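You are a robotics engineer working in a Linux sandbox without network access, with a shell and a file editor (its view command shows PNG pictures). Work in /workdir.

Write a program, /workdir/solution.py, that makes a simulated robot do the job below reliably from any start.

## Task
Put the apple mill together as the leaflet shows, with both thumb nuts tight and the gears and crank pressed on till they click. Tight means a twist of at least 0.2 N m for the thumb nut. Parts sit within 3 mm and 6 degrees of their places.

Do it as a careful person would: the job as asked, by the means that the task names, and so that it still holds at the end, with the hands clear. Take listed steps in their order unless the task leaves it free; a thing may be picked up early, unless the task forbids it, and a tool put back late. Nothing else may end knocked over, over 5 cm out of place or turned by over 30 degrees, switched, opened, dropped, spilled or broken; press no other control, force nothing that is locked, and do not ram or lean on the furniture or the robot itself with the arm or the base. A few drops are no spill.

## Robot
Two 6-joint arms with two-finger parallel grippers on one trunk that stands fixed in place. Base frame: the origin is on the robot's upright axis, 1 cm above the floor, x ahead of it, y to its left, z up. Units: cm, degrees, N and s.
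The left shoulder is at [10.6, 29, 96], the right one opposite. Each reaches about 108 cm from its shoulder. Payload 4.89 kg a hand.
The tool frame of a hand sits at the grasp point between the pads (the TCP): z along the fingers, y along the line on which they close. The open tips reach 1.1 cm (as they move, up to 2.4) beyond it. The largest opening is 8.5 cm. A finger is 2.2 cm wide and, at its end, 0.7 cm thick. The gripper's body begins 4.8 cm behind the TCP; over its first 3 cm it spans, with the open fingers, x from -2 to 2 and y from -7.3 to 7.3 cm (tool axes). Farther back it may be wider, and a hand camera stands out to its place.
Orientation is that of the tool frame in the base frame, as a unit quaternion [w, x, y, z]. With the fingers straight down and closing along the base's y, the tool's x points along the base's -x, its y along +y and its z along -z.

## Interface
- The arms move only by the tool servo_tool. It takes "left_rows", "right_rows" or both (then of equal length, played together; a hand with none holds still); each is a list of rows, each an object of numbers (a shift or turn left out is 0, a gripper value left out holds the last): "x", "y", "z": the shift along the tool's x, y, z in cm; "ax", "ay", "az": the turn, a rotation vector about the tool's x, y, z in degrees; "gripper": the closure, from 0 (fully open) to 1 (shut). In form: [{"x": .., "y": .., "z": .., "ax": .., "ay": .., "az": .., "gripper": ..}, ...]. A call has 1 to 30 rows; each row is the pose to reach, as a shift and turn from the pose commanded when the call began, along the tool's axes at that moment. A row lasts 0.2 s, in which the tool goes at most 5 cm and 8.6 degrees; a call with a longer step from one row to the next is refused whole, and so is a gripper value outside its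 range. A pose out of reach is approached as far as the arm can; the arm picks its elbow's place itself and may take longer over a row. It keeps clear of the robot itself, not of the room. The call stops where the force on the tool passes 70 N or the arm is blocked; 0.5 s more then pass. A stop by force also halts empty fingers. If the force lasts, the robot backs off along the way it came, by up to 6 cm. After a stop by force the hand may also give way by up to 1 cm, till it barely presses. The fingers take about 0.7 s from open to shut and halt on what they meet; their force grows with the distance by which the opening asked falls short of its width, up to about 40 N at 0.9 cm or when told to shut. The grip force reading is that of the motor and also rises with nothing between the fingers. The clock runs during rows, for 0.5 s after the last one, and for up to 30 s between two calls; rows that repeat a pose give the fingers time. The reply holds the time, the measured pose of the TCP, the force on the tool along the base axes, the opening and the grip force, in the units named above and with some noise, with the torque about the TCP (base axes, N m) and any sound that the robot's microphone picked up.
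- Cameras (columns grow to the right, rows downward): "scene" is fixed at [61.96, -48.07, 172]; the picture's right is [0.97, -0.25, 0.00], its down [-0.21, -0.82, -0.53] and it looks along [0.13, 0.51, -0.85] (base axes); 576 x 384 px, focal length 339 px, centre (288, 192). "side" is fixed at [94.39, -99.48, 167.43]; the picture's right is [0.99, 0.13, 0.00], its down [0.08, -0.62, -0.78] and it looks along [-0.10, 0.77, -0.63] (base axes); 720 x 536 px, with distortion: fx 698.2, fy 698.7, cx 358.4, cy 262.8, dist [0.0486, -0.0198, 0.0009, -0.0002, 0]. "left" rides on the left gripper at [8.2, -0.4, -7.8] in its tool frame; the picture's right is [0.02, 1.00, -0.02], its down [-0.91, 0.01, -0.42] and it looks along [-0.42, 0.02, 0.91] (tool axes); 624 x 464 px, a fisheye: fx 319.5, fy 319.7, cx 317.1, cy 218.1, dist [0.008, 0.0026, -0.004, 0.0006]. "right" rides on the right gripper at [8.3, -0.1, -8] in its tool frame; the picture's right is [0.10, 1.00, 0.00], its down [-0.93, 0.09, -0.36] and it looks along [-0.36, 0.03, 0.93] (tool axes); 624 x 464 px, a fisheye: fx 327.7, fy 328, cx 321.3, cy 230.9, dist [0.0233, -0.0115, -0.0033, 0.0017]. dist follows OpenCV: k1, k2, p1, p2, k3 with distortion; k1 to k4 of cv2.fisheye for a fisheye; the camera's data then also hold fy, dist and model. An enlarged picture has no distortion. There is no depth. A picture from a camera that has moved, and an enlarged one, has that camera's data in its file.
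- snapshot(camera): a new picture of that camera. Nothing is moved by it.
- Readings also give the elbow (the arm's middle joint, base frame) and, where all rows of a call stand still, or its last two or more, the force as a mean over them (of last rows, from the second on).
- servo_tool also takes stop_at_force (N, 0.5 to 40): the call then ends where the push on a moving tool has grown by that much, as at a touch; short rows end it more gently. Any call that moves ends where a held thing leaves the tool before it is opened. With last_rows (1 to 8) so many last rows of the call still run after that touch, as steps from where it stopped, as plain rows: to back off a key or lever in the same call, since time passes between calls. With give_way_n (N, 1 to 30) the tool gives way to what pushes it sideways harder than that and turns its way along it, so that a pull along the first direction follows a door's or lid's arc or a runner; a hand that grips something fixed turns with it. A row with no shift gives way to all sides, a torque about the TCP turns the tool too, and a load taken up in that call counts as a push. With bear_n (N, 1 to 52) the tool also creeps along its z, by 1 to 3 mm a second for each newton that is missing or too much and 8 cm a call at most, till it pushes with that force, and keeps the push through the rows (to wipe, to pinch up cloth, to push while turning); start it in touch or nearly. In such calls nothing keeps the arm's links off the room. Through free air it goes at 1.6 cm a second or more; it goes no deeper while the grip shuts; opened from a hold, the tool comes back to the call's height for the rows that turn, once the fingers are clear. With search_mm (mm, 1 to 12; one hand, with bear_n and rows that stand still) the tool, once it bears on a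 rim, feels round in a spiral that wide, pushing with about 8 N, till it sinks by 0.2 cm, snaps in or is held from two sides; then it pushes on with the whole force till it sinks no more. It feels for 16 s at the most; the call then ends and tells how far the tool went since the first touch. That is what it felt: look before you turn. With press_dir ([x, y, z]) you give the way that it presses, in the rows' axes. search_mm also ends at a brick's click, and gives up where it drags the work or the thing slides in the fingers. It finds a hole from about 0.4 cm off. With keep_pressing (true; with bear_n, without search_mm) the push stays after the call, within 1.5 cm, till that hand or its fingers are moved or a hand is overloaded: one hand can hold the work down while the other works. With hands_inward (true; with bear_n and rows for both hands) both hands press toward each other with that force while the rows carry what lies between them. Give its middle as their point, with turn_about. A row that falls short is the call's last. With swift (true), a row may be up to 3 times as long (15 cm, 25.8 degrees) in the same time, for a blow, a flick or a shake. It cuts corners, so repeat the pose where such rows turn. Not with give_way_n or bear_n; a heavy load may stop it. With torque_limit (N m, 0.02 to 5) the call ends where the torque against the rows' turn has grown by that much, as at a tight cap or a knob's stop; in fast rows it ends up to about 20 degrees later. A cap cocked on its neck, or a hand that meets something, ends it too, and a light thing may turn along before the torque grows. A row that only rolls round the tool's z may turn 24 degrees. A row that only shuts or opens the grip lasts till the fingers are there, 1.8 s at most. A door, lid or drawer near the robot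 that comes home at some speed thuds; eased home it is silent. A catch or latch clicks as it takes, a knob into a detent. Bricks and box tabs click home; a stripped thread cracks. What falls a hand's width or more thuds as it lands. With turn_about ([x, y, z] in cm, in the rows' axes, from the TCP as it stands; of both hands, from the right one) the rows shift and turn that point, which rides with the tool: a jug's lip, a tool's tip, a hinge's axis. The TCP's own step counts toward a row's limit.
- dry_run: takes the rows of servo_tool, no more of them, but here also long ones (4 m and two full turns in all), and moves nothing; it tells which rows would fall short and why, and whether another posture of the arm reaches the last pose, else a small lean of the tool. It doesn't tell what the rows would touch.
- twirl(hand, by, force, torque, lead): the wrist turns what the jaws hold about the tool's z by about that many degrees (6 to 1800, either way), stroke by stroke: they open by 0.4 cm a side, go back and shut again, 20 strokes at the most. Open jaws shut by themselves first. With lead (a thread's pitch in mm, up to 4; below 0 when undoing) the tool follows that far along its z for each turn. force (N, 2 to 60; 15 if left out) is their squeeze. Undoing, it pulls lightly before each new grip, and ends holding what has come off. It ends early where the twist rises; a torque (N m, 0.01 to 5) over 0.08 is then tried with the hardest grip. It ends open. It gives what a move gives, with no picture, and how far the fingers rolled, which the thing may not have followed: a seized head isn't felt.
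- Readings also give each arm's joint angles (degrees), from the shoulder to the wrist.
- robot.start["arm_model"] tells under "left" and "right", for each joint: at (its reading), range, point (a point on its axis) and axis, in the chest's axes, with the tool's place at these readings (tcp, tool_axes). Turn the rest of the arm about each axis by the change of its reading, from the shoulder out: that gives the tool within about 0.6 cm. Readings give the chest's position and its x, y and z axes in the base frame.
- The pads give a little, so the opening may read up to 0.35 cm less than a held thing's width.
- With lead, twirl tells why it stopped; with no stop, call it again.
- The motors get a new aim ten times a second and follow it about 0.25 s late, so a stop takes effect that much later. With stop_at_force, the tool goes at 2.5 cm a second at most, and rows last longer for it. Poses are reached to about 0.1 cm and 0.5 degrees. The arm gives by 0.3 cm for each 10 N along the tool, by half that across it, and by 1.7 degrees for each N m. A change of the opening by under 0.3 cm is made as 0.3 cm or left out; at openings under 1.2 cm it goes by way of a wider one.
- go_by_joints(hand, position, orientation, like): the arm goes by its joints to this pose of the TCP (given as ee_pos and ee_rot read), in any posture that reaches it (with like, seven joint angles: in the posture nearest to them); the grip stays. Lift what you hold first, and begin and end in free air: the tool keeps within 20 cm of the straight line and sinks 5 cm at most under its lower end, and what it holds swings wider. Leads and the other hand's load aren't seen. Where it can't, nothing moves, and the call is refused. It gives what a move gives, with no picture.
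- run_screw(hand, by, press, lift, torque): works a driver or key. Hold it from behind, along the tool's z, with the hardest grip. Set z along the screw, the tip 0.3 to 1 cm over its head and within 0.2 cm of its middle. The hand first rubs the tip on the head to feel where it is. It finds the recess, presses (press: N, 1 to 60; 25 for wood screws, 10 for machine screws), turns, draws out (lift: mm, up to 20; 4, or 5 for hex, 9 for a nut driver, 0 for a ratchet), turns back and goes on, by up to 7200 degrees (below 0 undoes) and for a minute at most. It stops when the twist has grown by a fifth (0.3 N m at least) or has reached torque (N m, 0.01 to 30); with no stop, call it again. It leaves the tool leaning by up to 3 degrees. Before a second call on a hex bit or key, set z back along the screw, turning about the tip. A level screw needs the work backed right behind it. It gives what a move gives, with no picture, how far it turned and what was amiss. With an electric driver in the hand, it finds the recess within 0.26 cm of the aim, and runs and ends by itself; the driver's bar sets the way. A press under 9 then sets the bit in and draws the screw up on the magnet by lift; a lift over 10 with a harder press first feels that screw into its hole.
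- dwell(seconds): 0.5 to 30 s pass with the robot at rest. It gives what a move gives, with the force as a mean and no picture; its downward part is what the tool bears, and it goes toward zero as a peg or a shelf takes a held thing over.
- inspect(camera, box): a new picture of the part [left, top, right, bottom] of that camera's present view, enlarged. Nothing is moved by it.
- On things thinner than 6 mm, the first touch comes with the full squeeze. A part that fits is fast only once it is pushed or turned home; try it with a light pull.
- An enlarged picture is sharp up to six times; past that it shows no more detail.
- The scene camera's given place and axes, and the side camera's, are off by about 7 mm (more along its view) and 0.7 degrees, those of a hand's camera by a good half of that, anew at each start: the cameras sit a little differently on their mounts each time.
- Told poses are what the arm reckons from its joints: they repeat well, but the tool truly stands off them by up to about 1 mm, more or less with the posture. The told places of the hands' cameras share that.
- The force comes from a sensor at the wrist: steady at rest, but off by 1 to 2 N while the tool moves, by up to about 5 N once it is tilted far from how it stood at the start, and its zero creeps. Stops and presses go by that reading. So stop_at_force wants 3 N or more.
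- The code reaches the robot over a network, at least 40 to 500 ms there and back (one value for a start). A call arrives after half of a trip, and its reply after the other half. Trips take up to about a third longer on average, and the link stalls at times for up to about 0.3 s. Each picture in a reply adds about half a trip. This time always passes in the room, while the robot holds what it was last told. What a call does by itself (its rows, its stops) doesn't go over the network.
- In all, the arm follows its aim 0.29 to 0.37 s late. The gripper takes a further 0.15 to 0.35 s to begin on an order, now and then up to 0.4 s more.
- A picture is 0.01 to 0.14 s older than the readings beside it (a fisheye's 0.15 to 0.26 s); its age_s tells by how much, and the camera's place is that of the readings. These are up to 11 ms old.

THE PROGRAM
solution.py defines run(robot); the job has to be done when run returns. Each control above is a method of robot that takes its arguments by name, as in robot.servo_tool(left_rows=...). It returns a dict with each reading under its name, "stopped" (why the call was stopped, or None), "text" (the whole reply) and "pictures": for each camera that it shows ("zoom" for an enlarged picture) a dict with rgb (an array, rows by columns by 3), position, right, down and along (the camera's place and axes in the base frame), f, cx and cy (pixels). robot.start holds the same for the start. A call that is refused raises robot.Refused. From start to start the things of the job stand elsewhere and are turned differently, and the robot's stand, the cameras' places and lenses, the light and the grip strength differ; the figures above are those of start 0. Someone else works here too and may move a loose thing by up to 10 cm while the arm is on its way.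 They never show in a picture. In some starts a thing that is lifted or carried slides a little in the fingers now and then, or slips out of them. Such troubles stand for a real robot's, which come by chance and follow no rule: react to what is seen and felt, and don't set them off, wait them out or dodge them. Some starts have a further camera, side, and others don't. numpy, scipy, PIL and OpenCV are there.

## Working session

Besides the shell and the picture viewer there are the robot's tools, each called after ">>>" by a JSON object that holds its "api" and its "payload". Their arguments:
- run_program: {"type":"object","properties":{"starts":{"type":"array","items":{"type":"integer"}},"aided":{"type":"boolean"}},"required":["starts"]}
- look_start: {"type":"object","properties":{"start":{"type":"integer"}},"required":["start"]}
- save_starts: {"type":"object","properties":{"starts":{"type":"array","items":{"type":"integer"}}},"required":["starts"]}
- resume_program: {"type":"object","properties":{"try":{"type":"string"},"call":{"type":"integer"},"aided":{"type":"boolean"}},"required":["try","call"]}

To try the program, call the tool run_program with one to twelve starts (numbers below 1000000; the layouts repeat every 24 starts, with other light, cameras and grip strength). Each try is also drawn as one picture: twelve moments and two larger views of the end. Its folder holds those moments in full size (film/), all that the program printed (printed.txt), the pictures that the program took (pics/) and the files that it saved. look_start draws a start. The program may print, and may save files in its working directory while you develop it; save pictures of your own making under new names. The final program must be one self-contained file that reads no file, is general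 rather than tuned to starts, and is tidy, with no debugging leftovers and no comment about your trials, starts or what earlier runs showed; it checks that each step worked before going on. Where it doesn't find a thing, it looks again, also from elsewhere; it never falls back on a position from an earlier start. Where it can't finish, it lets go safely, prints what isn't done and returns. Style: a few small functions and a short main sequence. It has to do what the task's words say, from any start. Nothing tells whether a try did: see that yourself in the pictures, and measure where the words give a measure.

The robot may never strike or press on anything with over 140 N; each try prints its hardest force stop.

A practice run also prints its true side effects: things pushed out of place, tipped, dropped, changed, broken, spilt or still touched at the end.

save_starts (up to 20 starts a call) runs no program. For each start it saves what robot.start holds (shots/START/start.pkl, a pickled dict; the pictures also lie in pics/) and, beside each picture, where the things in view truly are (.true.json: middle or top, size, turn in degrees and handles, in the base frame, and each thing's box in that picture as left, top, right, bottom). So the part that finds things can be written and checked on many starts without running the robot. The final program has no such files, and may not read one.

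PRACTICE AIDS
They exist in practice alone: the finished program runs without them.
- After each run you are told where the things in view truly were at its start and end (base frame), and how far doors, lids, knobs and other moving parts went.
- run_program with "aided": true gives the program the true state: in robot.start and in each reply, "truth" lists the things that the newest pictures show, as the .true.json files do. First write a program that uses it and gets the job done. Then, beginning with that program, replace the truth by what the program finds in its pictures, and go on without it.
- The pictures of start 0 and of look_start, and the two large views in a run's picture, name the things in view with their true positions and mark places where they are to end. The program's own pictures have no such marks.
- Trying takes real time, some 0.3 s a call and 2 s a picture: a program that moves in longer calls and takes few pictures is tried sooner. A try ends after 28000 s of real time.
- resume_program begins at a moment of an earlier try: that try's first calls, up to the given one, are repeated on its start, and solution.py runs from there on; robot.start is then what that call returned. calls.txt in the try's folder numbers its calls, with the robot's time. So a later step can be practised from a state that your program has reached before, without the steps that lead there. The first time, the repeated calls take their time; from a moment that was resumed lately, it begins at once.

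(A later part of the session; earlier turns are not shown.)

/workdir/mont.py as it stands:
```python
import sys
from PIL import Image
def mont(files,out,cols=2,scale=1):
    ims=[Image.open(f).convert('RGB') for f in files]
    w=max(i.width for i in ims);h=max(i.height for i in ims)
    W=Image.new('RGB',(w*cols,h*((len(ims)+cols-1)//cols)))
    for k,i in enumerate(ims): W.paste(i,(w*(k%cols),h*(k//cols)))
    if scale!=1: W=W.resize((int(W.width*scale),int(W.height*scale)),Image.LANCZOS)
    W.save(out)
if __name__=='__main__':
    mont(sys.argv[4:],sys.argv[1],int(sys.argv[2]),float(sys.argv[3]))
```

>>> {"api": "run_program", "payload": {"starts": [168,193,194,195,197,198]}}

```text
start 168: the program ran to its end; ended at 1414 s after 423 calls; force stops 0; side effects: none; picture: runs/050_start168/film.png
truly, at the start (base frame, cm): mill frame middle [82.0, 11.0, 80.1], turned -84.0 degrees; pulp dish middle [72.5, 29.6, 75.3], turned 100.0 degrees; long roller middle [91.0, 36.8, 77.0], turned -7.0 degrees; short roller middle [82.2, 39.0, 77.0], turned -7.0 degrees; scraper board middle [63.9, 40.7, 77.4], turned -68.0 degrees; bearing bar middle [87.6, -20.6, 73.6], turned 5.0 degrees; scraper board middle [63.4, 48.4, 77.4], turned -61.0 degrees; bearing bar middle [82.4, -30.9, 73.6], turned -130.0 degrees; hopper middle [88.5, -8.5, 77.3], turned -179.0 degrees; finger guard middle [67.0, 57.9, 74.1], turned 174.0 degrees; large gear middle [66.5, -18.3, 74.4], turned 68.0 degrees; small gear middle [64.6, 1.3, 74.4], turned 30.0 degrees; crank middle [109.4, -26.3, 74.2], turned -128.0 degrees; thumb nut middle [61.9, 21.4, 74.0], turned -86.0 degrees; thumb nut middle [70.4, -34.7, 74.0], turned 68.0 degrees
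truly, at the end (base frame, cm): mill frame middle [72.8, 5.4, 80.1], turned -159.0 degrees; pulp dish middle [73.3, 4.3, 76.7], turned 21.0 degrees; long roller middle [70.0, 4.7, 84.5], turned -159.0 degrees; short roller middle [75.8, 5.8, 84.5], turned -159.0 degrees; scraper board middle [67.1, 1.8, 85.4], turned -159.0 degrees; bearing bar middle [70.7, 10.9, 85.8], turned 21.0 degrees; scraper board middle [79.4, 6.6, 85.4], turned -159.0 degrees; bearing bar middle [75.9, -2.4, 85.8], turned -159.0 degrees; hopper middle [73.3, 4.2, 91.8], turned -159.0 degrees; finger guard middle [73.3, 4.2, 95.8], turned -159.0 degrees; large gear middle [67.1, 12.0, 84.5], turned -159.0 degrees; small gear middle [72.5, 14.2, 84.5], turned -159.0 degrees; crank middle [65.4, 16.0, 81.5], turned -159.0 degrees; thumb nut middle [70.7, 10.8, 87.4], turned -55.0 degrees; thumb nut middle [75.9, -2.4, 87.4], turned 70.0 degrees
The mill is put together.

start 193: the program ran to its end; ended at 1505 s after 492 calls; force stops 0; side effects: none; picture: runs/050_start193/film.png
truly, at the start (base frame, cm): mill frame middle [93.2, -19.0, 81.0], turned -14.0 degrees; pulp dish middle [73.7, 4.2, 76.1], turned -108.0 degrees; long roller middle [88.2, -42.6, 77.8], turned -105.0 degrees; short roller middle [91.7, -34.2, 77.8], turned -105.0 degrees; scraper board middle [81.7, 16.7, 78.2], turned -112.0 degrees; bearing bar middle [77.8, -56.5, 74.5], turned -29.0 degrees; scraper board middle [78.7, 23.0, 78.2], turned -94.0 degrees; bearing bar middle [80.0, -70.1, 74.5], turned -146.0 degrees; hopper middle [101.4, 11.3, 78.1], turned 11.0 degrees; finger guard middle [95.4, 35.2, 75.0], turned 54.0 degrees; large gear middle [62.7, -56.7, 75.3], turned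 27.0 degrees; small gear middle [104.4, -3.5, 75.3], turned 62.0 degrees; crank middle [67.8, -13.4, 75.1], turned -17.0 degrees; thumb nut middle [59.4, -37.8, 74.9], turned 129.0 degrees; thumb nut middle [84.1, 0.0, 74.9], turned 69.0 degrees; roller rest middle [91.0, -38.8, 76.0], turned -105.0 degrees
truly, at the end (base frame, cm): mill frame middle [73.6, -11.2, 81.0], turned -15.0 degrees; pulp dish middle [74.0, -10.0, 77.5], turned 166.0 degrees; long roller middle [76.4, -12.3, 85.3], turned -15.0 degrees; short roller middle [71.0, -9.8, 85.3], turned -15.0 degrees; scraper board middle [80.4, -11.6, 86.2], turned 165.0 degrees; bearing bar middle [75.8, -3.1, 86.6], turned -15.0 degrees; scraper board middle [67.6, -8.2, 86.2], turned 165.0 degrees; bearing bar middle [72.2, -16.8, 86.6], turned -15.0 degrees; hopper middle [74.0, -9.9, 92.6], turned -15.0 degrees; finger guard middle [74.0, -9.8, 96.7], turned -15.0 degrees; large gear middle [74.4, -19.9, 85.3], turned 165.0 degrees; small gear middle [68.7, -18.6, 85.3], turned 164.0 degrees; crank middle [73.3, -24.1, 82.3], turned -15.0 degrees; thumb nut middle [72.1, -16.8, 88.2], turned 115.0 degrees; thumb nut middle [75.8, -3.1, 88.2], turned 30.0 degrees
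The mill is put together.

start 194: the program ran to its end; ended at 1314 s after 438 calls; force stops 0; side effects: none; picture: runs/050_start194/film.png
truly, at the start (base frame, cm): mill frame middle [86.9, -9.2, 81.2], turned -165.0 degrees; pulp dish middle [74.4, 9.9, 76.4], turned -102.0 degrees; long roller middle [77.1, -40.8, 78.1], turned -108.0 degrees; short roller middle [80.9, -32.6, 78.1], turned -108.0 degrees; scraper board middle [76.9, 18.9, 78.5], turned -101.0 degrees; bearing bar middle [71.2, -59.4, 74.7], turned -37.0 degrees; scraper board middle [74.7, 27.2, 78.5], turned -117.0 degrees; bearing bar middle [75.9, -47.8, 74.7], turned -13.0 degrees; hopper middle [92.8, 17.3, 78.4], turned 89.0 degrees; finger guard middle [84.7, 34.6, 75.2], turned 171.0 degrees; large gear middle [62.5, -20.1, 75.5], turned 61.0 degrees; small gear middle [62.0, -30.9, 75.5], turned -94.0 degrees; crank middle [56.0, -49.8, 75.3], turned 115.0 degrees; thumb nut middle [70.6, -4.3, 75.1], turned 171.0 degrees; thumb nut middle [65.0, -1.7, 75.1], turned 87.0 degrees; roller rest middle [80.0, -37.1, 76.2], turned -108.0 degrees
truly, at the end (base frame, cm): mill frame middle [79.2, -16.5, 81.2], turned 177.0 degrees; pulp dish middle [79.3, -17.6, 77.8], turned 177.0 degrees; long roller middle [76.3, -16.0, 85.6], turned 177.0 degrees; short roller middle [82.1, -17.3, 85.6], turned 177.0 degrees; scraper board middle [72.6, -17.4, 86.5], turned 177.0 degrees; bearing bar middle [78.9, -24.8, 86.9], turned -3.0 degrees; scraper board middle [85.8, -18.0, 86.5], turned 178.0 degrees; bearing bar middle [79.5, -10.6, 86.9], turned -3.0 degrees; hopper middle [79.1, -17.7, 92.9], turned 177.0 degrees; finger guard middle [79.1, -17.7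, 96.9], turned 177.0 degrees; large gear middle [76.7, -8.1, 85.6], turned 177.0 degrees; small gear middle [82.5, -8.3, 85.6], turned -3.0 degrees; crank middle [76.8, -3.7, 82.6], turned 177.0 degrees; thumb nut middle [79.5, -10.6, 88.5], turned -136.0 degrees; thumb nut middle [78.9, -24.8, 88.5], turned 89.0 degrees
The mill is put together.

start 195: the program ran to its end; ended at 1300 s after 421 calls; force stops 0; side effects: none; picture: runs/050_start195/film.png
truly, at the start (base frame, cm): mill frame middle [72.5, 26.3, 80.3], turned -170.0 degrees; pulp dish middle [78.3, 46.9, 75.4], turned 82.0 degrees; long roller middle [85.0, 1.3, 77.1], turned -67.0 degrees; short roller middle [82.5, 10.0, 77.1], turned -67.0 degrees; scraper board middle [52.9, 46.8, 77.5], turned -61.0 degrees; bearing bar middle [80.7, -7.3, 73.7], turned 11.0 degrees; scraper board middle [60.4, 56.5, 77.5], turned -89.0 degrees; bearing bar middle [85.3, -13.2, 73.7], turned 17.0 degrees; hopper middle [75.7, 65.7, 77.4], turned 174.0 degrees; finger guard middle [57.8, 75.5, 74.2], turned 121.0 degrees; large gear middle [78.8, -25.5, 74.5], turned -175.0 degrees; small gear middle [64.4, 4.7, 74.5], turned 107.0 degrees; crank middle [66.3, -18.0, 74.3], turned 144.0 degrees; thumb nut middle [56.0, 23.1, 74.1], turned 127.0 degrees; thumb nut middle [60.5, -11.7, 74.1], turned 161.0 degrees; roller rest middle [84.8, 6.0, 75.2], turned -67.0 degrees
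truly, at the end (base frame, cm): mill frame middle [72.8, 25.5, 80.3], turned -169.0 degrees; pulp dish middle [73.0, 24.3, 76.8], turned -170.0 degrees; long roller middle [69.9, 25.4, 84.6], turned 11.0 degrees; short roller middle [75.8, 25.3, 84.6], turned -169.0 degrees; scraper board middle [66.6, 23.1, 85.5], turned -169.0 degrees; bearing bar middle [71.8, 31.3, 85.9], turned 11.0 degrees; scraper board middle [79.6, 25.5, 85.5], turned -170.0 degrees; bearing bar middle [74.4, 17.4, 85.9], turned 11.0 degrees; hopper middle [73.2, 24.4, 91.9], turned -170.0 degrees; finger guard middle [73.1, 24.4, 95.9], turned 10.0 degrees; small gear middle [74.1, 34.2, 84.6], turned -169.0 degrees; crank middle [67.6, 37.4, 81.6], turned -169.0 degrees; thumb nut middle [71.8, 31.3, 87.5], turned 129.0 degrees; thumb nut middle [74.4, 17.3, 87.5], turned 168.0 degrees
Mishap: the long roller slipped out of the fingers.
Mishap: the finger guard slipped out of the fingers.
The mill is put together.

start 197: the program ran to its end; ended at 1523 s after 476 calls; force stops 0; side effects: none; picture: runs/050_start197/film.png
truly, at the start (base frame, cm): mill frame middle [79.4, -4.3, 80.5], turned -98.0 degrees; pulp dish middle [63.4, 20.0, 75.7], turned -90.0 degrees; long roller middle [91.3, 21.1, 77.4], turned 159.0 degrees; short roller middle [99.3, 16.8, 77.4], turned 159.0 degrees; scraper board middle [64.9, 30.5, 77.8], turned -96.0 degrees; bearing bar middle [94.0, -45.8, 74.0], turned -29.0 degrees; scraper board middle [66.3, 37.2, 77.8], turned -121.0 degrees; bearing bar middle [78.0, -40.5, 74.0], turned 8.0 degrees; hopper middle [81.2, -24.6, 77.7], turned -4.0 degrees; finger guard middle [85.3, 39.2, 74.5], turned -144.0 degrees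; large gear middle [59.6, -7.6, 74.8], turned -126.0 degrees; small gear middle [80.4, 22.6, 74.8], turned -12.0 degrees; crank middle [77.7, -45.4, 74.6], turned -130.0 degrees; thumb nut middle [65.4, -27.0, 74.4], turned -62.0 degrees; thumb nut middle [62.4, 5.8, 74.4], turned 107.0 degrees
truly, at the end (base frame, cm): mill frame middle [74.9, -14.8, 80.5], turned -24.0 degrees; pulp dish middle [75.4, -13.6, 77.1], turned 156.0 degrees; long roller middle [77.4, -16.3, 84.9], turned -25.0 degrees; short roller middle [72.5, -12.9, 84.9], turned -24.0 degrees; scraper board middle [81.4, -16.4, 85.8], turned -25.0 degrees; bearing bar middle [72.4, -20.0, 86.2], turned -24.0 degrees; scraper board middle [69.4, -10.9, 85.8], turned -25.0 degrees; bearing bar middle [78.4, -7.2, 86.2], turned -24.0 degrees; hopper middle [75.3, -13.7, 92.2], turned -25.0 degrees; finger guard middle [75.3, -13.7, 96.2], turned 155.0 degrees; large gear middle [74.1, -23.5, 84.9], turned 155.0 degrees; small gear middle [68.8, -21.2, 84.9], turned 156.0 degrees; crank middle [72.3, -27.5, 81.9], turned -25.0 degrees; thumb nut middle [72.4, -20.1, 87.8], turned -73.0 degrees
Mishap: the crank is not where it was.
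Mishap: the crank slipped out of the fingers.
The mill is put together.

start 198: the program ran to its end; ended at 1428 s after 418 calls; force stops 0; side effects: none; picture: runs/050_start198/film.png
truly, at the start (base frame, cm): mill frame middle [82.3, -10.7, 80.4], turned -98.0 degrees; pulp dish middle [65.5, 4.1, 75.5], turned -85.0 degrees; long roller middle [72.8, -37.9, 77.2], turned -91.0 degrees; short roller middle [74.2, -28.9, 77.2], turned -91.0 degrees; scraper board middle [68.9, 15.8, 77.6], turned -80.0 degrees; bearing bar middle [55.7, -44.8, 73.8], turned -97.0 degrees; scraper board middle [66.7, 25.8, 77.6], turned -85.0 degrees; bearing bar middle [73.4, -56.4, 73.8], turned 42.0 degrees; hopper middle [89.6, 14.9, 77.5], turned 92.0 degrees; finger guard middle [84.2, 31.2, 74.3], turned -167.0 degrees; large gear middle [59.1, -23.3, 74.6], turned -43.0 degrees; small gear middle [74.3, 10.5, 74.6], turned 106.0 degrees; crank middle [64.5, -46.2, 76.1], turned -85.0 degrees; thumb nut middle [63.9, -7.7, 74.2], turned 38.0 degrees; thumb nut middle [61.2, -56.4, 74.2], turned -67.0 degrees; roller rest middle [74.6, -33.5, 75.3], turned -91.0 degrees
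truly, at the end (base frame, cm): mill frame middle [71.0, -6.4, 80.4], turned -22.0 degrees; pulp dish middle [71.5, -5.2, 76.9], turned -22.0 degrees; long roller middle [73.5, -7.9, 84.7], turned -22.0 degrees; short roller middle [68.6, -4.6, 84.7], turned -22.0 degrees; scraper board middle [77.6, -7.8, 85.6], turned -22.0 degrees; bearing bar middle [74.2, 1.3, 86.0], turned -22.0 degrees; scraper board middle [65.4, -2.7, 85.6], turned -22.0 degrees; bearing bar middle [68.7, -11.8, 86.0], turned -22.0 degrees; hopper middle [71.5, -5.2, 92.0], turned -23.0 degrees; finger guard middle [71.5, -5.1, 96.0], turned 157.0 degrees; large gear middle [70.5, -15.2, 84.7], turned 158.0 degrees; small gear middle [65.2, -13.0, 84.7], turned -22.0 degrees; crank middle [69.0, -19.2, 81.7], turned -22.0 degrees; thumb nut middle [68.7, -11.8, 87.6], turned 23.0 degrees; thumb nut middle [74.1, 1.3, 87.6], turned -22.0 degrees
The mill is put together.
```

```bash
cd /workdir; cat > /tmp/ends050.txt <<'EOF'
168: mill frame middle [72.8, 5.4, 80.1], turned -159.0 degrees; pulp dish middle [73.3, 4.3, 76.7], turned 21.0 degrees; long roller middle [70.0, 4.7, 84.5], turned -159.0 degrees; short roller middle [75.8, 5.8, 84.5], turned -159.0 degrees; scraper board middle [67.1, 1.8, 85.4], turned -159.0 degrees; bearing bar middle [70.7, 10.9, 85.8], turned 21.0 degrees; scraper board middle [79.4, 6.6, 85.4], turned -159.0 degrees; bearing bar middle [75.9, -2.4, 85.8], turned -159.0 degrees; hopper middle [73.3, 4.2, 91.8], turned -159.0 degrees; finger guard middle [73.3, 4.2, 95.8], turned -159.0 degrees; large gear middle [67.1, 12.0, 84.5], turned -159.0 degrees; small gear middle [72.5, 14.2, 84.5], turned -159.0 degrees; crank middle [65.4, 16.0, 81.5], turned -159.0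 degrees; thumb nut middle [70.7, 10.8, 87.4], turned -55.0 degrees; thumb nut middle [75.9, -2.4, 87.4], turned 70.0 degrees
193: mill frame middle [73.6, -11.2, 81.0], turned -15.0 degrees; pulp dish middle [74.0, -10.0, 77.5], turned 166.0 degrees; long roller middle [76.4, -12.3, 85.3], turned -15.0 degrees; short roller middle [71.0, -9.8, 85.3], turned -15.0 degrees; scraper board middle [80.4, -11.6, 86.2], turned 165.0 degrees; bearing bar middle [75.8, -3.1, 86.6], turned -15.0 degrees; scraper board middle [67.6, -8.2, 86.2], turned 165.0 degrees; bearing bar middle [72.2, -16.8, 86.6], turned -15.0 degrees; hopper middle [74.0, -9.9, 92.6], turned -15.0 degrees; finger guard middle [74.0, -9.8, 96.7], turned -15.0 degrees; large gear middle [74.4, -19.9, 85.3], turned 165.0 degrees; small gear middle [68.7, -18.6, 85.3], turned 164.0 degrees; crank middle [73.3, -24.1, 82.3], turned -15.0 degrees; thumb nut middle [72.1, -16.8, 88.2], turned 115.0 degrees; thumb nut middle [75.8, -3.1, 88.2], turned 30.0 degrees
194: mill frame middle [79.2, -16.5, 81.2], turned 177.0 degrees; pulp dish middle [79.3, -17.6, 77.8], turned 177.0 degrees; long roller middle [76.3, -16.0, 85.6], turned 177.0 degrees; short roller middle [82.1, -17.3, 85.6], turned 177.0 degrees; scraper board middle [72.6, -17.4, 86.5], turned 177.0 degrees; bearing bar middle [78.9, -24.8, 86.9], turned -3.0 degrees; scraper board middle [85.8, -18.0, 86.5], turned 178.0 degrees; bearing bar middle [79.5, -10.6, 86.9], turned -3.0 degrees; hopper middle [79.1, -17.7, 92.9], turned 177.0 degrees; finger guard middle [79.1, -17.7, 96.9], turned 177.0 degrees; large gear middle [76.7, -8.1, 85.6], turned 177.0 degrees; small gear middle [82.5, -8.3, 85.6], turned -3.0 degrees; crank middle [76.8, -3.7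, 82.6], turned 177.0 degrees; thumb nut middle [79.5, -10.6, 88.5], turned -136.0 degrees; thumb nut middle [78.9, -24.8, 88.5], turned 89.0 degrees
195: mill frame middle [72.8, 25.5, 80.3], turned -169.0 degrees; pulp dish middle [73.0, 24.3, 76.8], turned -170.0 degrees; long roller middle [69.9, 25.4, 84.6], turned 11.0 degrees; short roller middle [75.8, 25.3, 84.6], turned -169.0 degrees; scraper board middle [66.6, 23.1, 85.5], turned -169.0 degrees; bearing bar middle [71.8, 31.3, 85.9], turned 11.0 degrees; scraper board middle [79.6, 25.5, 85.5], turned -170.0 degrees; bearing bar middle [74.4, 17.4, 85.9], turned 11.0 degrees; hopper middle [73.2, 24.4, 91.9], turned -170.0 degrees; finger guard middle [73.1, 24.4, 95.9], turned 10.0 degrees; small gear middle [74.1, 34.2, 84.6], turned -169.0 degrees; crank middle [67.6, 37.4, 81.6], turned -169.0 degrees; thumb nut middle [71.8, 31.3, 87.5], turned 129.0 degrees; thumb nut middle [74.4, 17.3, 87.5], turned 168.0 degrees
197: mill frame middle [74.9, -14.8, 80.5], turned -24.0 degrees; pulp dish middle [75.4, -13.6, 77.1], turned 156.0 degrees; long roller middle [77.4, -16.3, 84.9], turned -25.0 degrees; short roller middle [72.5, -12.9, 84.9], turned -24.0 degrees; scraper board middle [81.4, -16.4, 85.8], turned -25.0 degrees; bearing bar middle [72.4, -20.0, 86.2], turned -24.0 degrees; scraper board middle [69.4, -10.9, 85.8], turned -25.0 degrees; bearing bar middle [78.4, -7.2, 86.2], turned -24.0 degrees; hopper middle [75.3, -13.7, 92.2], turned -25.0 degrees; finger guard middle [75.3, -13.7, 96.2], turned 155.0 degrees; large gear middle [74.1, -23.5, 84.9], turned 155.0 degrees; small gear middle [68.8, -21.2, 84.9], turned 156.0 degrees; crank middle [72.3, -27.5, 81.9], turned -25.0 degrees; thumb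 nut middle [72.4, -20.1, 87.8], turned -73.0 degrees
198: mill frame middle [71.0, -6.4, 80.4], turned -22.0 degrees; pulp dish middle [71.5, -5.2, 76.9], turned -22.0 degrees; long roller middle [73.5, -7.9, 84.7], turned -22.0 degrees; short roller middle [68.6, -4.6, 84.7], turned -22.0 degrees; scraper board middle [77.6, -7.8, 85.6], turned -22.0 degrees; bearing bar middle [74.2, 1.3, 86.0], turned -22.0 degrees; scraper board middle [65.4, -2.7, 85.6], turned -22.0 degrees; bearing bar middle [68.7, -11.8, 86.0], turned -22.0 degrees; hopper middle [71.5, -5.2, 92.0], turned -23.0 degrees; finger guard middle [71.5, -5.1, 96.0], turned 157.0 degrees; large gear middle [70.5, -15.2, 84.7], turned 158.0 degrees; small gear middle [65.2, -13.0, 84.7], turned -22.0 degrees; crank middle [69.0, -19.2, 81.7], turned -22.0 degrees; thumb nut middle [68.7, -11.8, 87.6], turned 23.0 degrees; thumb nut middle [74.1, 1.3, 87.6], turned -22.0 degrees
EOF
python3 dev/judge.py < /tmp/ends050.txt
python3 mont.py /tmp/m.png 4 0.65 $(ls runs/050_start195/pics/*.png | tail -48 | head -16 | sed -n '1~2p') $(ls runs/050_start197/pics/*.png | tail -13 | head -8 | sed -n '1~2p')
```

```text
168 14 [(0.25, 'crank', [0.21, 0.1, 0.08], 0), (0.15, 'thumb nut', [-0.1, 0.04, 0.1], 49), (0.15, 'bearing bar', [-0.1, 0.04, 0.1], 0)] turn 0
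193 14 [(0.21, 'finger guard', [0.02, 0.21, 0.05], 0), (0.19, 'crank', [0.15, 0.11, -0.02], 0), (0.16, 'large gear', [0.12, 0.1, -0.02], 0)] turn 1
194 14 [(0.23, 'pulp dish', [-0.16, -0.16, 0.07], 0), (0.18, 'crank', [0.17, -0.01, 0.08], 0), (0.17, 'thumb nut', [-0.13, -0.05, 0.1], -88)] turn 1
195 13 [(0.21, 'hopper', [-0.18, -0.09, 0.0], -1), (0.15, 'finger guard', [-0.08, -0.11, -0.05], -1), (0.13, 'thumb nut', [-0.13, -0.03, 0.0], -62)] turn 1
197 13 [(0.21, 'bearing bar', [-0.17, 0.08, 0.1], 0), (0.16, 'thumb nut', [-0.13, -0.01, 0.1], -49), (0.15, 'hopper', [-0.08, -0.08, 0.1], -1)] turn 1
198 14 [(0.15, 'finger guard', [-0.02, 0.14, -0.05], -1), (0.11, 'thumb nut', [-0.11, -0.02, -0.0], 45), (0.11, 'long roller', [-0.02, -0.1, -0.02], 0)] turn 1
```

View /tmp/m.png

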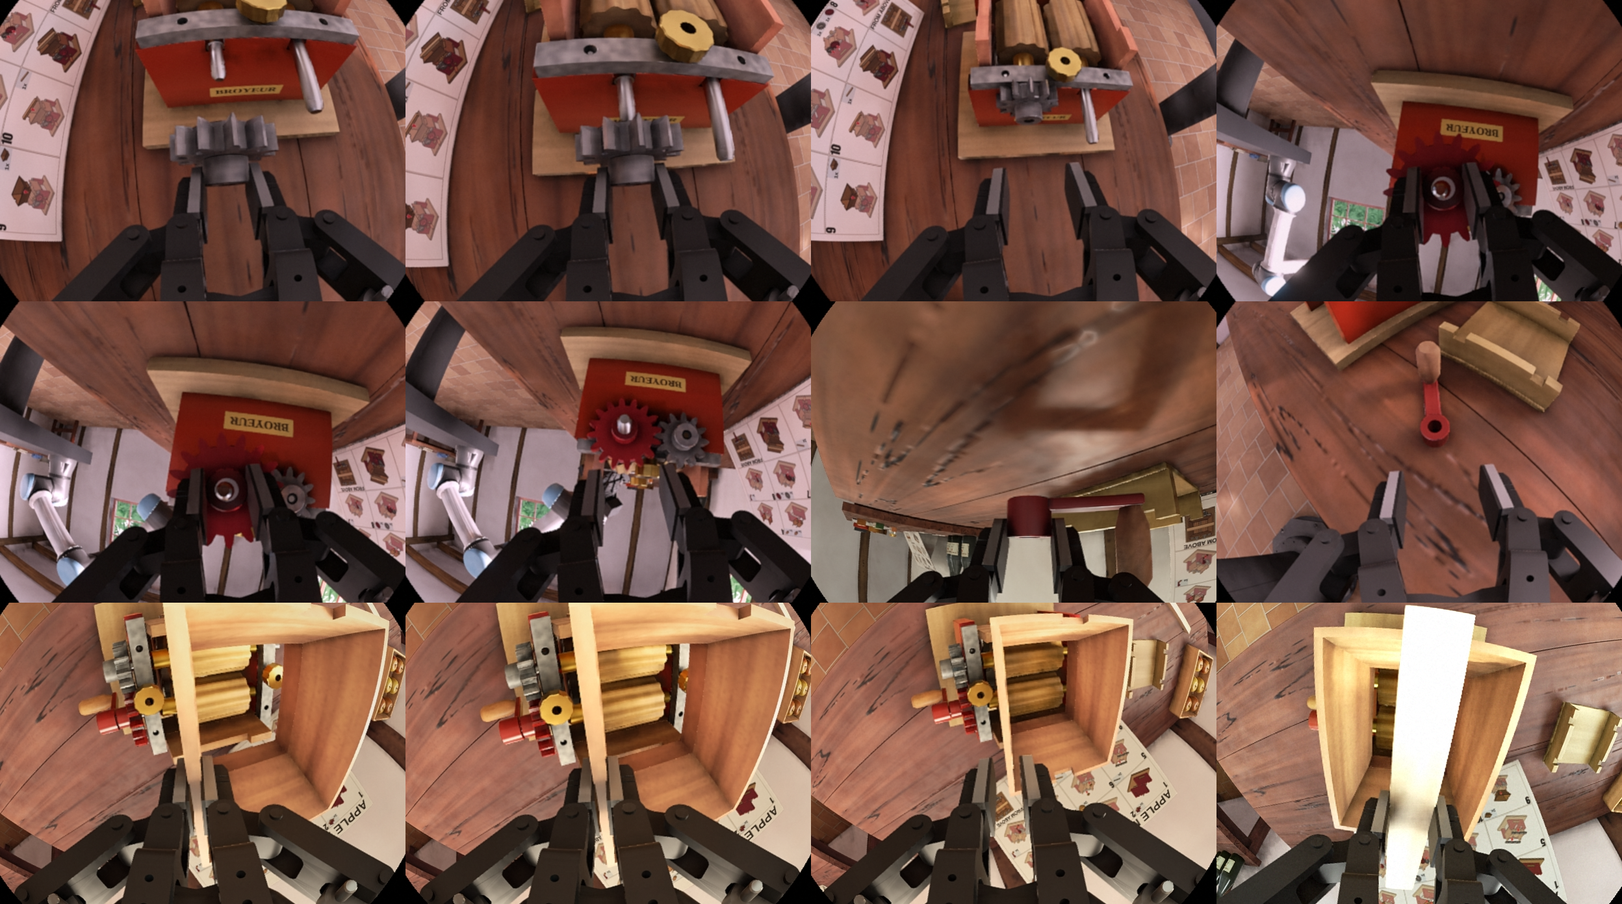

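>>> {"api": "run_program", "payload": {"starts": [199,200,203,205,207,209]}}

```text
start 199: the program ran to its end; ended at 1291 s after 365 calls; force stops 0; side effects: none; picture: runs/051_start199/film.png
truly, at the start (base frame, cm): mill frame middle [89.4, -26.5, 82.0], turned -94.0 degrees; pulp dish middle [98.8, -7.2, 77.1], turned 69.0 degrees; long roller middle [91.4, -57.0, 78.9], turned -74.0 degrees; short roller middle [90.0, -48.0, 78.9], turned -74.0 degrees; scraper board middle [82.5, 3.3, 79.2], turned -88.0 degrees; bearing bar middle [82.2, -63.7, 75.5], turned 166.0 degrees; scraper board middle [85.5, 14.5, 79.2], turned -102.0 degrees; bearing bar middle [85.0, -76.7, 75.5], turned -15.0 degrees; hopper middle [108.3, 13.8, 79.1], turned -20.0 degrees; finger guard middle [75.3, 14.6, 76.0], turned 77.0 degrees; large gear middle [73.0, -51.9, 76.3], turned 54.0 degrees; small gear middle [68.8, -39.1, 76.3], turned -22.0 degrees; crank middle [61.6, -52.4, 76.1], turned -83.0 degrees; thumb nut middle [66.2, -66.0, 75.9], turned -172.0 degrees; thumb nut middle [70.9, -22.8, 75.9], turned 41.0 degrees; roller rest middle [91.8, -52.3, 77.0], turned -74.0 degrees
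truly, at the end (base frame, cm): mill frame middle [77.8, -22.0, 82.0], turned -12.0 degrees; pulp dish middle [78.1, -20.8, 78.5], turned -12.0 degrees; long roller middle [80.6, -23.0, 86.4], turned -12.0 degrees; short roller middle [75.2, -20.7, 86.4], turned -12.0 degrees; scraper board middle [84.5, -22.3, 87.2], turned -12.0 degrees; bearing bar middle [79.6, -13.9, 87.7], turned 168.0 degrees; scraper board middle [71.6, -19.5, 87.2], turned 168.0 degrees; bearing bar middle [76.6, -27.7, 87.7], turned -12.0 degrees; hopper middle [78.1, -20.9, 93.6], turned -12.0 degrees; finger guard middle [78.1, -20.8, 97.7], turned -12.0 degrees; large gear middle [78.9, -30.7, 86.4], turned 168.0 degrees; small gear middle [73.2, -29.5, 86.4], turned 168.0 degrees; crank middle [78.0, -35.0, 83.4], turned -12.0 degrees; thumb nut middle [79.6, -13.9, 89.3], turned 167.0 degrees; thumb nut middle [76.6, -27.8, 89.3], turned 20.0 degrees
The mill is put together.

start 200: the program ran to its end; ended at 2326 s after 845 calls; force stops 0; side effects: none; picture: runs/051_start200/film.png
truly, at the start (base frame, cm): mill frame middle [88.8, 19.9, 81.3], turned 96.0 degrees; pulp dish middle [59.9, 40.0, 76.4], turned -173.0 degrees; long roller middle [71.9, 42.1, 78.1], turned -163.0 degrees; short roller middle [80.9, 43.6, 78.1], turned -163.0 degrees; scraper board middle [58.8, 49.5, 78.5], turned -98.0 degrees; bearing bar middle [71.4, -22.2, 74.8], turned -157.0 degrees; scraper board middle [56.8, 57.3, 78.5], turned -101.0 degrees; bearing bar middle [94.3, -21.6, 74.8], turned -99.0 degrees; hopper middle [91.2, -4.0, 78.4], turned 31.0 degrees; finger guard middle [69.0, 68.5, 75.3], turned -176.0 degrees; large gear middle [83.5, -27.7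, 75.6], turned -106.0 degrees; small gear middle [65.6, 18.8, 75.6], turned 32.0 degrees; crank middle [63.6, 0.7, 75.4], turned -6.0 degrees; thumb nut middle [75.7, -13.9, 75.2], turned -157.0 degrees; thumb nut middle [66.1, 26.0, 75.2], turned 162.0 degrees
truly, at the end (base frame, cm): mill frame middle [70.1, 3.2, 81.3], turned -162.0 degrees; pulp dish middle [70.5, 2.0, 77.8], turned 18.0 degrees; long roller middle [67.2, 2.7, 85.6], turned -162.0 degrees; short roller middle [73.2, 3.4, 85.6], turned -162.0 degrees; scraper board middle [64.2, -0.1, 86.5], turned -162.0 degrees; bearing bar middle [72.7, -4.7, 86.9], turned -162.0 degrees; scraper board middle [76.8, 4.0, 86.5], turned -162.0 degrees; bearing bar middle [68.4, 8.7, 86.9], turned -162.0 degrees; hopper middle [70.5, 2.0, 92.9], turned 18.0 degrees; finger guard middle [77.9, 41.5, 76.0], turned 163.0 degrees; large gear middle [64.8, 10.2, 85.6], turned 18.0 degrees; small gear middle [70.4, 12.0, 85.6], turned 19.0 degrees; crank middle [63.4, 14.3, 82.6], turned -162.0 degrees; thumb nut middle [72.7, -4.8, 88.5], turned 150.0 degrees; thumb nut middle [68.3, 8.8, 88.5], turned -178.0 degrees
Mishap: the fingers met something on their way to the hopper.
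Mishap: the crank slipped out of the fingers.
Mishap: the frame is not where it was.
Mishap: the finger guard slipped out of the fingers.
Mishap: the finger guard slipped out of the fingers.
Mishap: the finger guard is not where it was.
Mishap: there is no way to move the finger guard.
Mishap: there is no way to move the finger guard.
Mishap: there is no way to move the finger guard.
Mishap: there is no way to move the finger guard.
Mishap: there is no way to move the finger guard.
Not fitted: finger guard.

start 203: the program ran to its end; ended at 1274 s after 402 calls; force stops 0; side effects: none; picture: runs/051_start203/film.png
truly, at the start (base frame, cm): mill frame middle [80.3, -8.4, 80.2], turned -81.0 degrees; pulp dish middle [68.5, 12.5, 75.3], turned -21.0 degrees; long roller middle [90.4, 25.4, 77.0], turned 127.0 degrees; short roller middle [95.0, 17.6, 77.0], turned 127.0 degrees; scraper board middle [72.6, 22.9, 77.4], turned -100.0 degrees; bearing bar middle [85.0, -44.8, 73.7], turned -23.0 degrees; scraper board middle [72.6, 31.6, 77.4], turned -109.0 degrees; bearing bar middle [66.1, -50.8, 73.7], turned -152.0 degrees; hopper middle [89.0, -27.8, 77.3], turned -162.0 degrees; finger guard middle [89.0, 42.3, 74.2], turned -17.0 degrees; large gear middle [63.4, -15.0, 74.5], turned -28.0 degrees; small gear middle [66.5, -27.4, 74.5], turned 4.0 degrees; crank middle [65.7, -32.9, 75.9], turned -97.0 degrees; thumb nut middle [91.8, -51.9, 74.1], turned 79.0 degrees; thumb nut middle [97.1, -16.0, 74.1], turned -19.0 degrees
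truly, at the end (base frame, cm): mill frame middle [75.6, 0.0, 80.2], turned -29.0 degrees; pulp dish middle [76.2, 1.0, 76.7], turned -29.0 degrees; long roller middle [77.9, -1.7, 84.5], turned -29.0 degrees; short roller middle [73.4, 2.0, 84.5], turned -29.0 degrees; scraper board middle [81.9, -2.1, 85.4], turned -29.0 degrees; bearing bar middle [79.6, 7.3, 85.8], turned 151.0 degrees; scraper board middle [70.4, 4.2, 85.4], turned -29.0 degrees; bearing bar middle [72.8, -5.1, 85.8], turned 151.0 degrees; hopper middle [76.2, 1.1, 91.8], turned 151.0 degrees; finger guard middle [76.2, 1.1, 95.9], turned -29.0 degrees; large gear middle [74.1, -8.7, 84.5], turned 151.0 degrees; small gear middle [69.0, -5.9, 84.5], turned -29.0 degrees; crank middle [72.0, -12.5, 81.5], turned -29.0 degrees; thumb nut middle [72.7, -5.1, 87.4], turned 124.0 degrees; thumb nut middle [79.6, 7.3, 87.4], turned -109.0 degrees
The mill is put together.

start 205: the program ran to its end; ended at 2133 s after 692 calls; force stops 0; side effects: none; picture: runs/051_start205/film.png
truly, at the start (base frame, cm): mill frame middle [95.0, -30.4, 81.6], turned 90.0 degrees; pulp dish middle [77.9, -8.6, 76.7], turned -88.0 degrees; long roller middle [83.8, -56.7, 78.5], turned -89.0 degrees; short roller middle [84.7, -47.6, 78.5], turned -89.0 degrees; scraper board middle [80.7, 4.6, 78.8], turned -87.0 degrees; bearing bar middle [87.8, -78.1, 75.1], turned 129.0 degrees; scraper board middle [84.5, 11.0, 78.8], turned -91.0 degrees; bearing bar middle [69.7, -74.9, 75.1], turned -93.0 degrees; hopper middle [103.3, -0.4, 78.7], turned -144.0 degrees; finger guard middle [94.5, 16.9, 75.6], turned -37.0 degrees; large gear middle [69.2, -26.7, 75.9], turned -172.0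 degrees; small gear middle [64.4, -51.8, 75.9], turned -80.0 degrees; crank middle [94.1, -67.7, 75.7], turned 1.0 degrees; thumb nut middle [74.7, -19.0, 75.5], turned -122.0 degrees; thumb nut middle [59.5, -70.9, 75.5], turned 154.0 degrees
truly, at the end (base frame, cm): mill frame middle [76.7, -28.2, 81.6], turned 1.0 degrees; pulp dish middle [76.7, -27.0, 78.1], turned -179.0 degrees; long roller middle [79.7, -28.6, 86.0], turned 1.0 degrees; short roller middle [73.9, -27.5, 86.0], turned 1.0 degrees; scraper board middle [83.3, -26.9, 86.8], turned -179.0 degrees; bearing bar middle [76.9, -34.1, 87.2], turned -179.0 degrees; scraper board middle [70.1, -27.1, 86.8], turned -179.0 degrees; bearing bar middle [76.6, -19.9, 87.2], turned -179.0 degrees; hopper middle [102.0, -21.0, 78.7], turned -89.0 degrees; finger guard middle [94.5, 16.9, 75.6], turned -37.0 degrees; large gear middle [96.1, 32.9, 75.9], turned -112.0 degrees; small gear middle [64.4, -51.8, 75.9], turned -80.0 degrees; crank middle [94.1, -67.7, 75.7], turned 1.0 degrees; thumb nut middle [76.6, -19.9, 88.8], turned -171.0 degrees; thumb nut middle [76.8, -34.1, 88.8], turned 158.0 degrees
Mishap: the scraper board slipped out of the fingers.
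Mishap: the scraper board slipped out of the fingers.
Mishap: the thumb nut doesn't come tight.
Mishap: the thumb nut is caught on something.
Mishap: the thumb nut is caught on something.
Mishap: the thumb nut is caught on something.
Mishap: the thumb nut is caught on something.
Mishap: the thumb nut is caught on something.
Mishap: the thumb nut is caught on something.
Mishap: the thumb nut is caught on something.
Not fitted: thumb nut, small gear, large gear, crank, hopper, finger guard.

start 207: the program ran to its end; ended at 1845 s after 651 calls; force stops 0; side effects: none; picture: runs/051_start207/film.png
truly, at the start (base frame, cm): mill frame middle [81.5, 6.0, 82.0], turned -83.0 degrees; pulp dish middle [65.6, 24.7, 77.1], turned 11.0 degrees; long roller middle [88.7, 33.6, 78.9], turned 1.0 degrees; short roller middle [79.6, 34.6, 78.9], turned 1.0 degrees; scraper board middle [68.0, 33.9, 79.2], turned -69.0 degrees; bearing bar middle [81.8, -37.4, 75.5], turned 98.0 degrees; scraper board middle [63.0, 42.2, 79.2], turned -100.0 degrees; bearing bar middle [87.7, -42.3, 75.5], turned -93.0 degrees; hopper middle [95.4, -11.7, 79.1], turned 17.0 degrees; finger guard middle [90.6, 53.4, 76.0], turned -145.0 degrees; large gear middle [74.6, -27.5, 76.3], turned 121.0 degrees; small gear middle [102.4, -40.7, 76.3], turned -95.0 degrees; crank middle [68.3, -14.5, 76.1], turned 173.0 degrees; thumb nut middle [97.5, 0.3, 75.9], turned 169.0 degrees; thumb nut middle [64.6, -3.0, 75.9], turned 21.0 degrees; roller rest middle [84.2, 35.2, 77.0], turned 1.0 degrees
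truly, at the end (base frame, cm): mill frame middle [71.4, 6.5, 82.0], turned 4.0 degrees; pulp dish middle [71.4, 7.6, 78.5], turned -176.0 degrees; long roller middle [74.4, 6.3, 86.4], turned 4.0 degrees; short roller middle [68.4, 6.9, 86.3], turned 4.0 degrees; scraper board middle [64.7, 7.2, 87.2], turned -176.0 degrees; bearing bar middle [70.8, 14.8, 87.6], turned -176.0 degrees; scraper board middle [77.9, 8.2, 87.2], turned 4.0 degrees; bearing bar middle [71.8, 0.6, 87.6], turned -175.0 degrees; hopper middle [71.4, 7.8, 93.6], turned 4.0 degrees; finger guard middle [71.3, 7.8, 97.7], turned -175.0 degrees; large gear middle [74.9, -1.6, 86.4], turned 4.0 degrees; small gear middle [69.1, -2.2, 86.3], turned -176.0 degrees; crank middle [75.3, -5.9, 83.4], turned 4.0 degrees; thumb nut middle [71.8, 0.6, 89.2], turned -132.0 degrees; thumb nut middle [70.8, 14.8, 89.2], turned 15.0 degrees
Mishap: the fingers missed the pulp dish.
Mishap: the scraper board slipped out of the fingers.
Mishap: the scraper board slipped out of the fingers.
Mishap: the large gear slipped out of the fingers.
The mill is put together.

start 209: the program ran to its end; ended at 1466 s after 447 calls; force stops 0; side effects: none; picture: runs/051_start209/film.png
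truly, at the start (base frame, cm): mill frame middle [80.8, -5.3, 80.3], turned -88.0 degrees; pulp dish middle [70.4, 12.5, 75.4], turned 3.0 degrees; long roller middle [85.8, -32.4, 77.2], turned -71.0 degrees; short roller middle [83.9, -23.5, 77.2], turned -71.0 degrees; scraper board middle [71.9, 22.8, 77.5], turned -70.0 degrees; bearing bar middle [93.8, -47.4, 73.8], turned 172.0 degrees; scraper board middle [70.1, 30.2, 77.5], turned -94.0 degrees; bearing bar middle [76.8, -52.9, 73.8], turned 169.0 degrees; hopper middle [96.5, 17.6, 77.4], turned 60.0 degrees; finger guard middle [94.9, 37.0, 74.3], turned -173.0 degrees; large gear middle [65.6, -22.0, 74.6], turned -102.0 degrees; small gear middle [76.4, -43.0, 74.6], turned 171.0 degrees; crank middle [66.9, -33.6, 74.4], turned 68.0 degrees; thumb nut middle [64.1, -14.7, 74.2], turned 113.0 degrees; thumb nut middle [66.3, -3.2, 74.2], turned 109.0 degrees; roller rest middle [86.0, -27.7, 75.3], turned -71.0 degrees
truly, at the end (base frame, cm): mill frame middle [76.0, -1.8, 80.3], turned -28.0 degrees; pulp dish middle [76.6, -0.8, 76.8], turned -28.0 degrees; long roller middle [78.4, -3.5, 84.7], turned -28.0 degrees; short roller middle [73.8, 0.2, 84.7], turned -28.0 degrees; scraper board middle [82.4, -3.7, 85.5], turned -28.0 degrees; bearing bar middle [79.9, 5.6, 85.9], turned 152.0 degrees; scraper board middle [70.7, 2.4, 85.5], turned -28.0 degrees; bearing bar middle [73.3, -6.9, 85.9], turned 152.0 degrees; hopper middle [76.6, -0.6, 91.9], turned 153.0 degrees; finger guard middle [76.6, -0.6, 96.0], turned 153.0 degrees; large gear middle [74.7, -10.4, 84.7], turned -28.0 degrees; small gear middle [69.6, -7.8, 84.7], turned 152.0 degrees; crank middle [72.6, -14.3, 81.7],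 turned -28.0 degrees; thumb nut middle [73.3, -7.0, 87.5], turned 69.0 degrees; thumb nut middle [79.9, 5.6, 87.5], turned 94.0 degrees
Mishap: the fingers missed the crank.
The mill is put together.
```

```bash
cd /workdir; cp solution.py dev/solution_051.py; rm -rf dev/src_051; cp -r src dev/src_051; grep -n -B3 -A3 twirl runs/051_start205/calls.txt | cut -d: -f2- | sed 's/^[0-9]*-//' | tr '\n' ';'; echo; for r in runs/05[01]_* runs/04[45]_*; do echo -n "$(basename $r): "; awk '{if($4=="twirl") printf "%d ", $2-p; else if(l=="twirl") printf "| "; p=$2; l=$4}' $r/calls.txt; echo; done; sed -n 95,176p src/d_arm.py
```

```text
358 873.6 s servo_tool;359 874.9 s servo_tool;360 876.1 s servo_tool;361 942.1 s twirl;362 1006.0 s twirl;363 1041.0 s twirl;364 1042.0 s servo_tool;365 1043.8 s servo_tool;366 1043.9 s snapshot;-;381 1073.6 s servo_tool;382 1075.5 s servo_tool;383 1076.7 s servo_tool;384 1141.8 s twirl;385 1205.7 s twirl;386 1241.2 s twirl;387 1253.8 s twirl;388 1266.5 s twirl;389 1267.5 s servo_tool;390 1269.2 s servo_tool;391 1275.0 s servo_tool;
050_start168: 66 68 26 | 68 66 36 | 
050_start193: 65 66 37 | 67 65 36 | 
050_start194: 64 67 36 | 68 68 35 | 
050_start195: 64 66 34 | 65 63 35 | 
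050_start197: 66 67 36 | 66 65 36 | 
050_start198: 64 66 36 | 64 67 36 | 
051_start199: 65 64 36 | 65 64 36 | 
051_start200: 65 63 25 | 63 65 34 | 
051_start203: 66 66 26 | 64 64 36 | 
051_start205: 66 63 35 | 65 63 35 12 12 | 
051_start207: 67 66 35 | 66 66 35 | 
051_start209: 63 65 36 | 64 65 36 | 
044_start18: 67 62 25 | 65 65 35 | 
044_start19: 64 63 36 | 65 63 25 | 
044_start20: 67 66 26 | 68 65 26 | 
044_start21: 66 66 35 | 67 65 35 | 
044_start22: 65 65 25 | 65 65 35 | 
044_start23: 67 67 36 | 66 65 36 | 
045_start156: 65 67 38 | 67 68 37 | 
045_start158: 66 65 36 | 65 65 35 | 
045_start168: 67 66 26 | 67 66 35 | 
045_start172: 63 64 34 | 64 64 35 | 
045_start177: 68 64 25 | 67 64 34 | 
045_start178: 65 66 37 | 66 65 36 | 


def sweep(side, a, b):
    """The tool's poses while the joints go evenly from one posture to another."""
    count = 1
    while True:
        poses = [tool_pose(side, a + (b - a) * k / count) for k in range(count + 1)]
        excess = (np.array([apart(A, B) for A, B in zip(poses, poses[1:])]) / (4.4, 7.6)).max()
        if excess <= 1:
            return poses[1:]
        count = max(count + 1, int(count * excess))


class Trouble(Exception):
    """A step didn't go as planned."""


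class Arm:
    """One arm: its readings, its moves and its camera. `load` is the thing in its fingers."""

    def __init__(self, robot, side):
        self.robot, self.side = robot, side
        self.mounts, self.correction, self.load, self.clicked = [], np.eye(4), None, False
        self.read(robot.start)
        self.aim = self.pose
        self.look()
        self.housing = housing(self.mount)

    def read(self, reply):
        w, x, y, z = reply[self.side + "_ee_rot"]
        self.pose = pose(Rotation.from_quat([x, y, z, w]).as_matrix(), reply[self.side + "_ee_pos"])
        self.joints = np.delete(reply[self.side + "_joint angles"], 2)
        self.opening = reply[self.side + "_gripper_width"]
        self.force = np.array(reply[self.side + "_contact_force"])
        self.stopped = reply["stopped"] or ""
        self.clicked |= bool(re.search("heard.*(snap|click)", reply["text"]))
        self.text = reply["text"]  #dbg

    def call(self, tool, aim=None, **arguments):
        """Runs one of the robot's tools; rows count from its aim, which the readings show only roughly."""
        try:
            self.read(getattr(self.robot, tool)(**arguments))
        except self.robot.Refused as refusal:
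            raise Trouble(f"a move was refused ({refusal})") from refusal
        lag = np.zeros(6) if aim is None or self.stopped else numbers(inv(self.pose) @ aim)
        give = np.repeat((0.04, 0.2), 3) * max(1, norm(self.force) - 2)
        self.aim = self.pose @ motion(np.clip(lag, -give, give))
        trace(self, tool, aim, arguments)  #dbg
        if self.load:
            self.load.pose = self.pose @ self.load.held
            if self.has_lost_hold():
                raise Trouble(f"the {self.load.kind.name} slipped out of the fingers")

    def has_lost_hold(self):
        return self.opening < 0.5 * self.load.grip.width or "left the tool" in self.stopped

    def follow(self, poses, opening=None, **options):
        """Leads the tool through the poses; False if it was stopped on the way."""
        rows = [T for A, B in zip([self.aim, *poses], poses) for T in straight(A, B, 4.8, 8.4)]
        grip = {} if opening is None else {"gripper": float(np.clip(1 - opening / WIDEST, 0, 1))}
        while rows:
            count = len(list(itertools.takewhile(lambda T: apart(self.aim, T)[1] < 170, rows[:30])))
            steps = [dict(zip(("x", "y", "z", "ax", "ay", "az"), numbers(inv(self.aim) @ T).tolist()), **grip)
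                     for T in rows[:count]]
            self.call("servo_tool", rows[count - 1], **{self.side + "_rows": steps}, **options)
            if self.stopped:
                return False
            rows = [T for B in rows[count:count + 1] for T in straight(self.aim, B, 4.8, 8.4)] + rows[count + 1:]
        return True

    def slide(self, T, step=2.5, opening=None, **options):
        return self.follow(straight(self.aim, T, step, 2 * step + 1) + [T], opening, **options)

    def open(self, opening):
        self.follow([self.aim], opening)

    def feel(self, direction):
        """Bears lightly in that direction and feels round for a way in."""
        self.call("servo_tool", **{self.side + "_rows": [{}] * 3}, bear_n=8, search_mm=3,
                  press_dir=(direction @ self.pose[:3, :3]).tolist())
        self.slide(self.pose)
```

View /workdir/runs/051_start200/film.png

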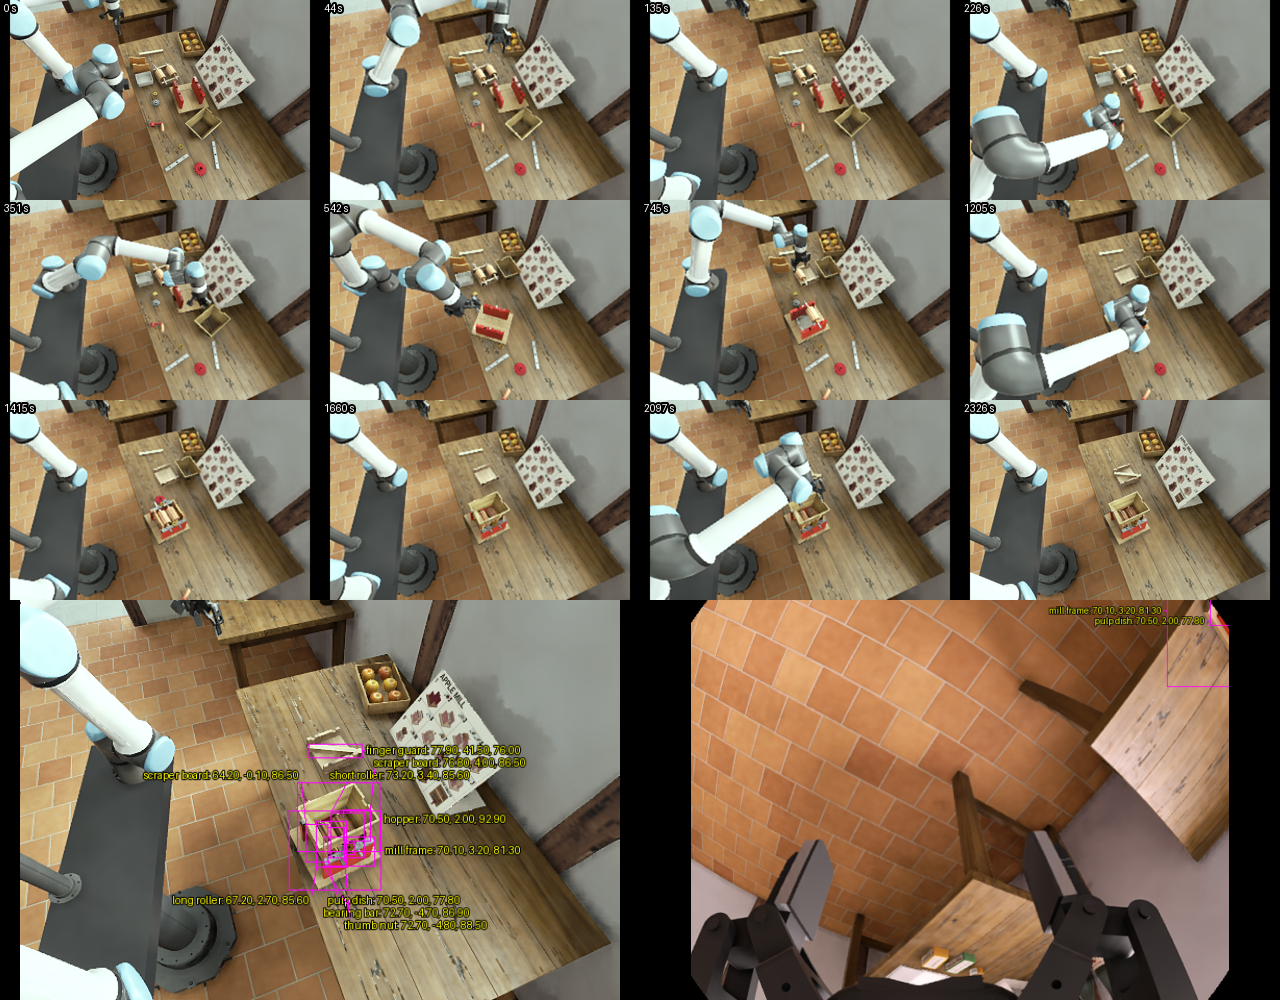

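```bash
cd /workdir; grep -h -A2 " twirl " runs/03*/log.txt runs/04*/log.txt | grep -E "twirl|>" | sed -E 's/^.*w [0-9.]+ //; s/^ *[0-9]+ +//; s/[0-9.]+/N/g' | sort | uniq -c | sort -rn | head -12 | cut -c1-330; grep -h -B2 -A2 " twirl " runs/042_start36/log.txt | sed 's/  */ /g' | cut -c1-330 | head -16
```

```text
    135 > strokes: N
    135 > fingers rolled: N
     90 
     45 the twist at the wrist rose to the torque asked for
```

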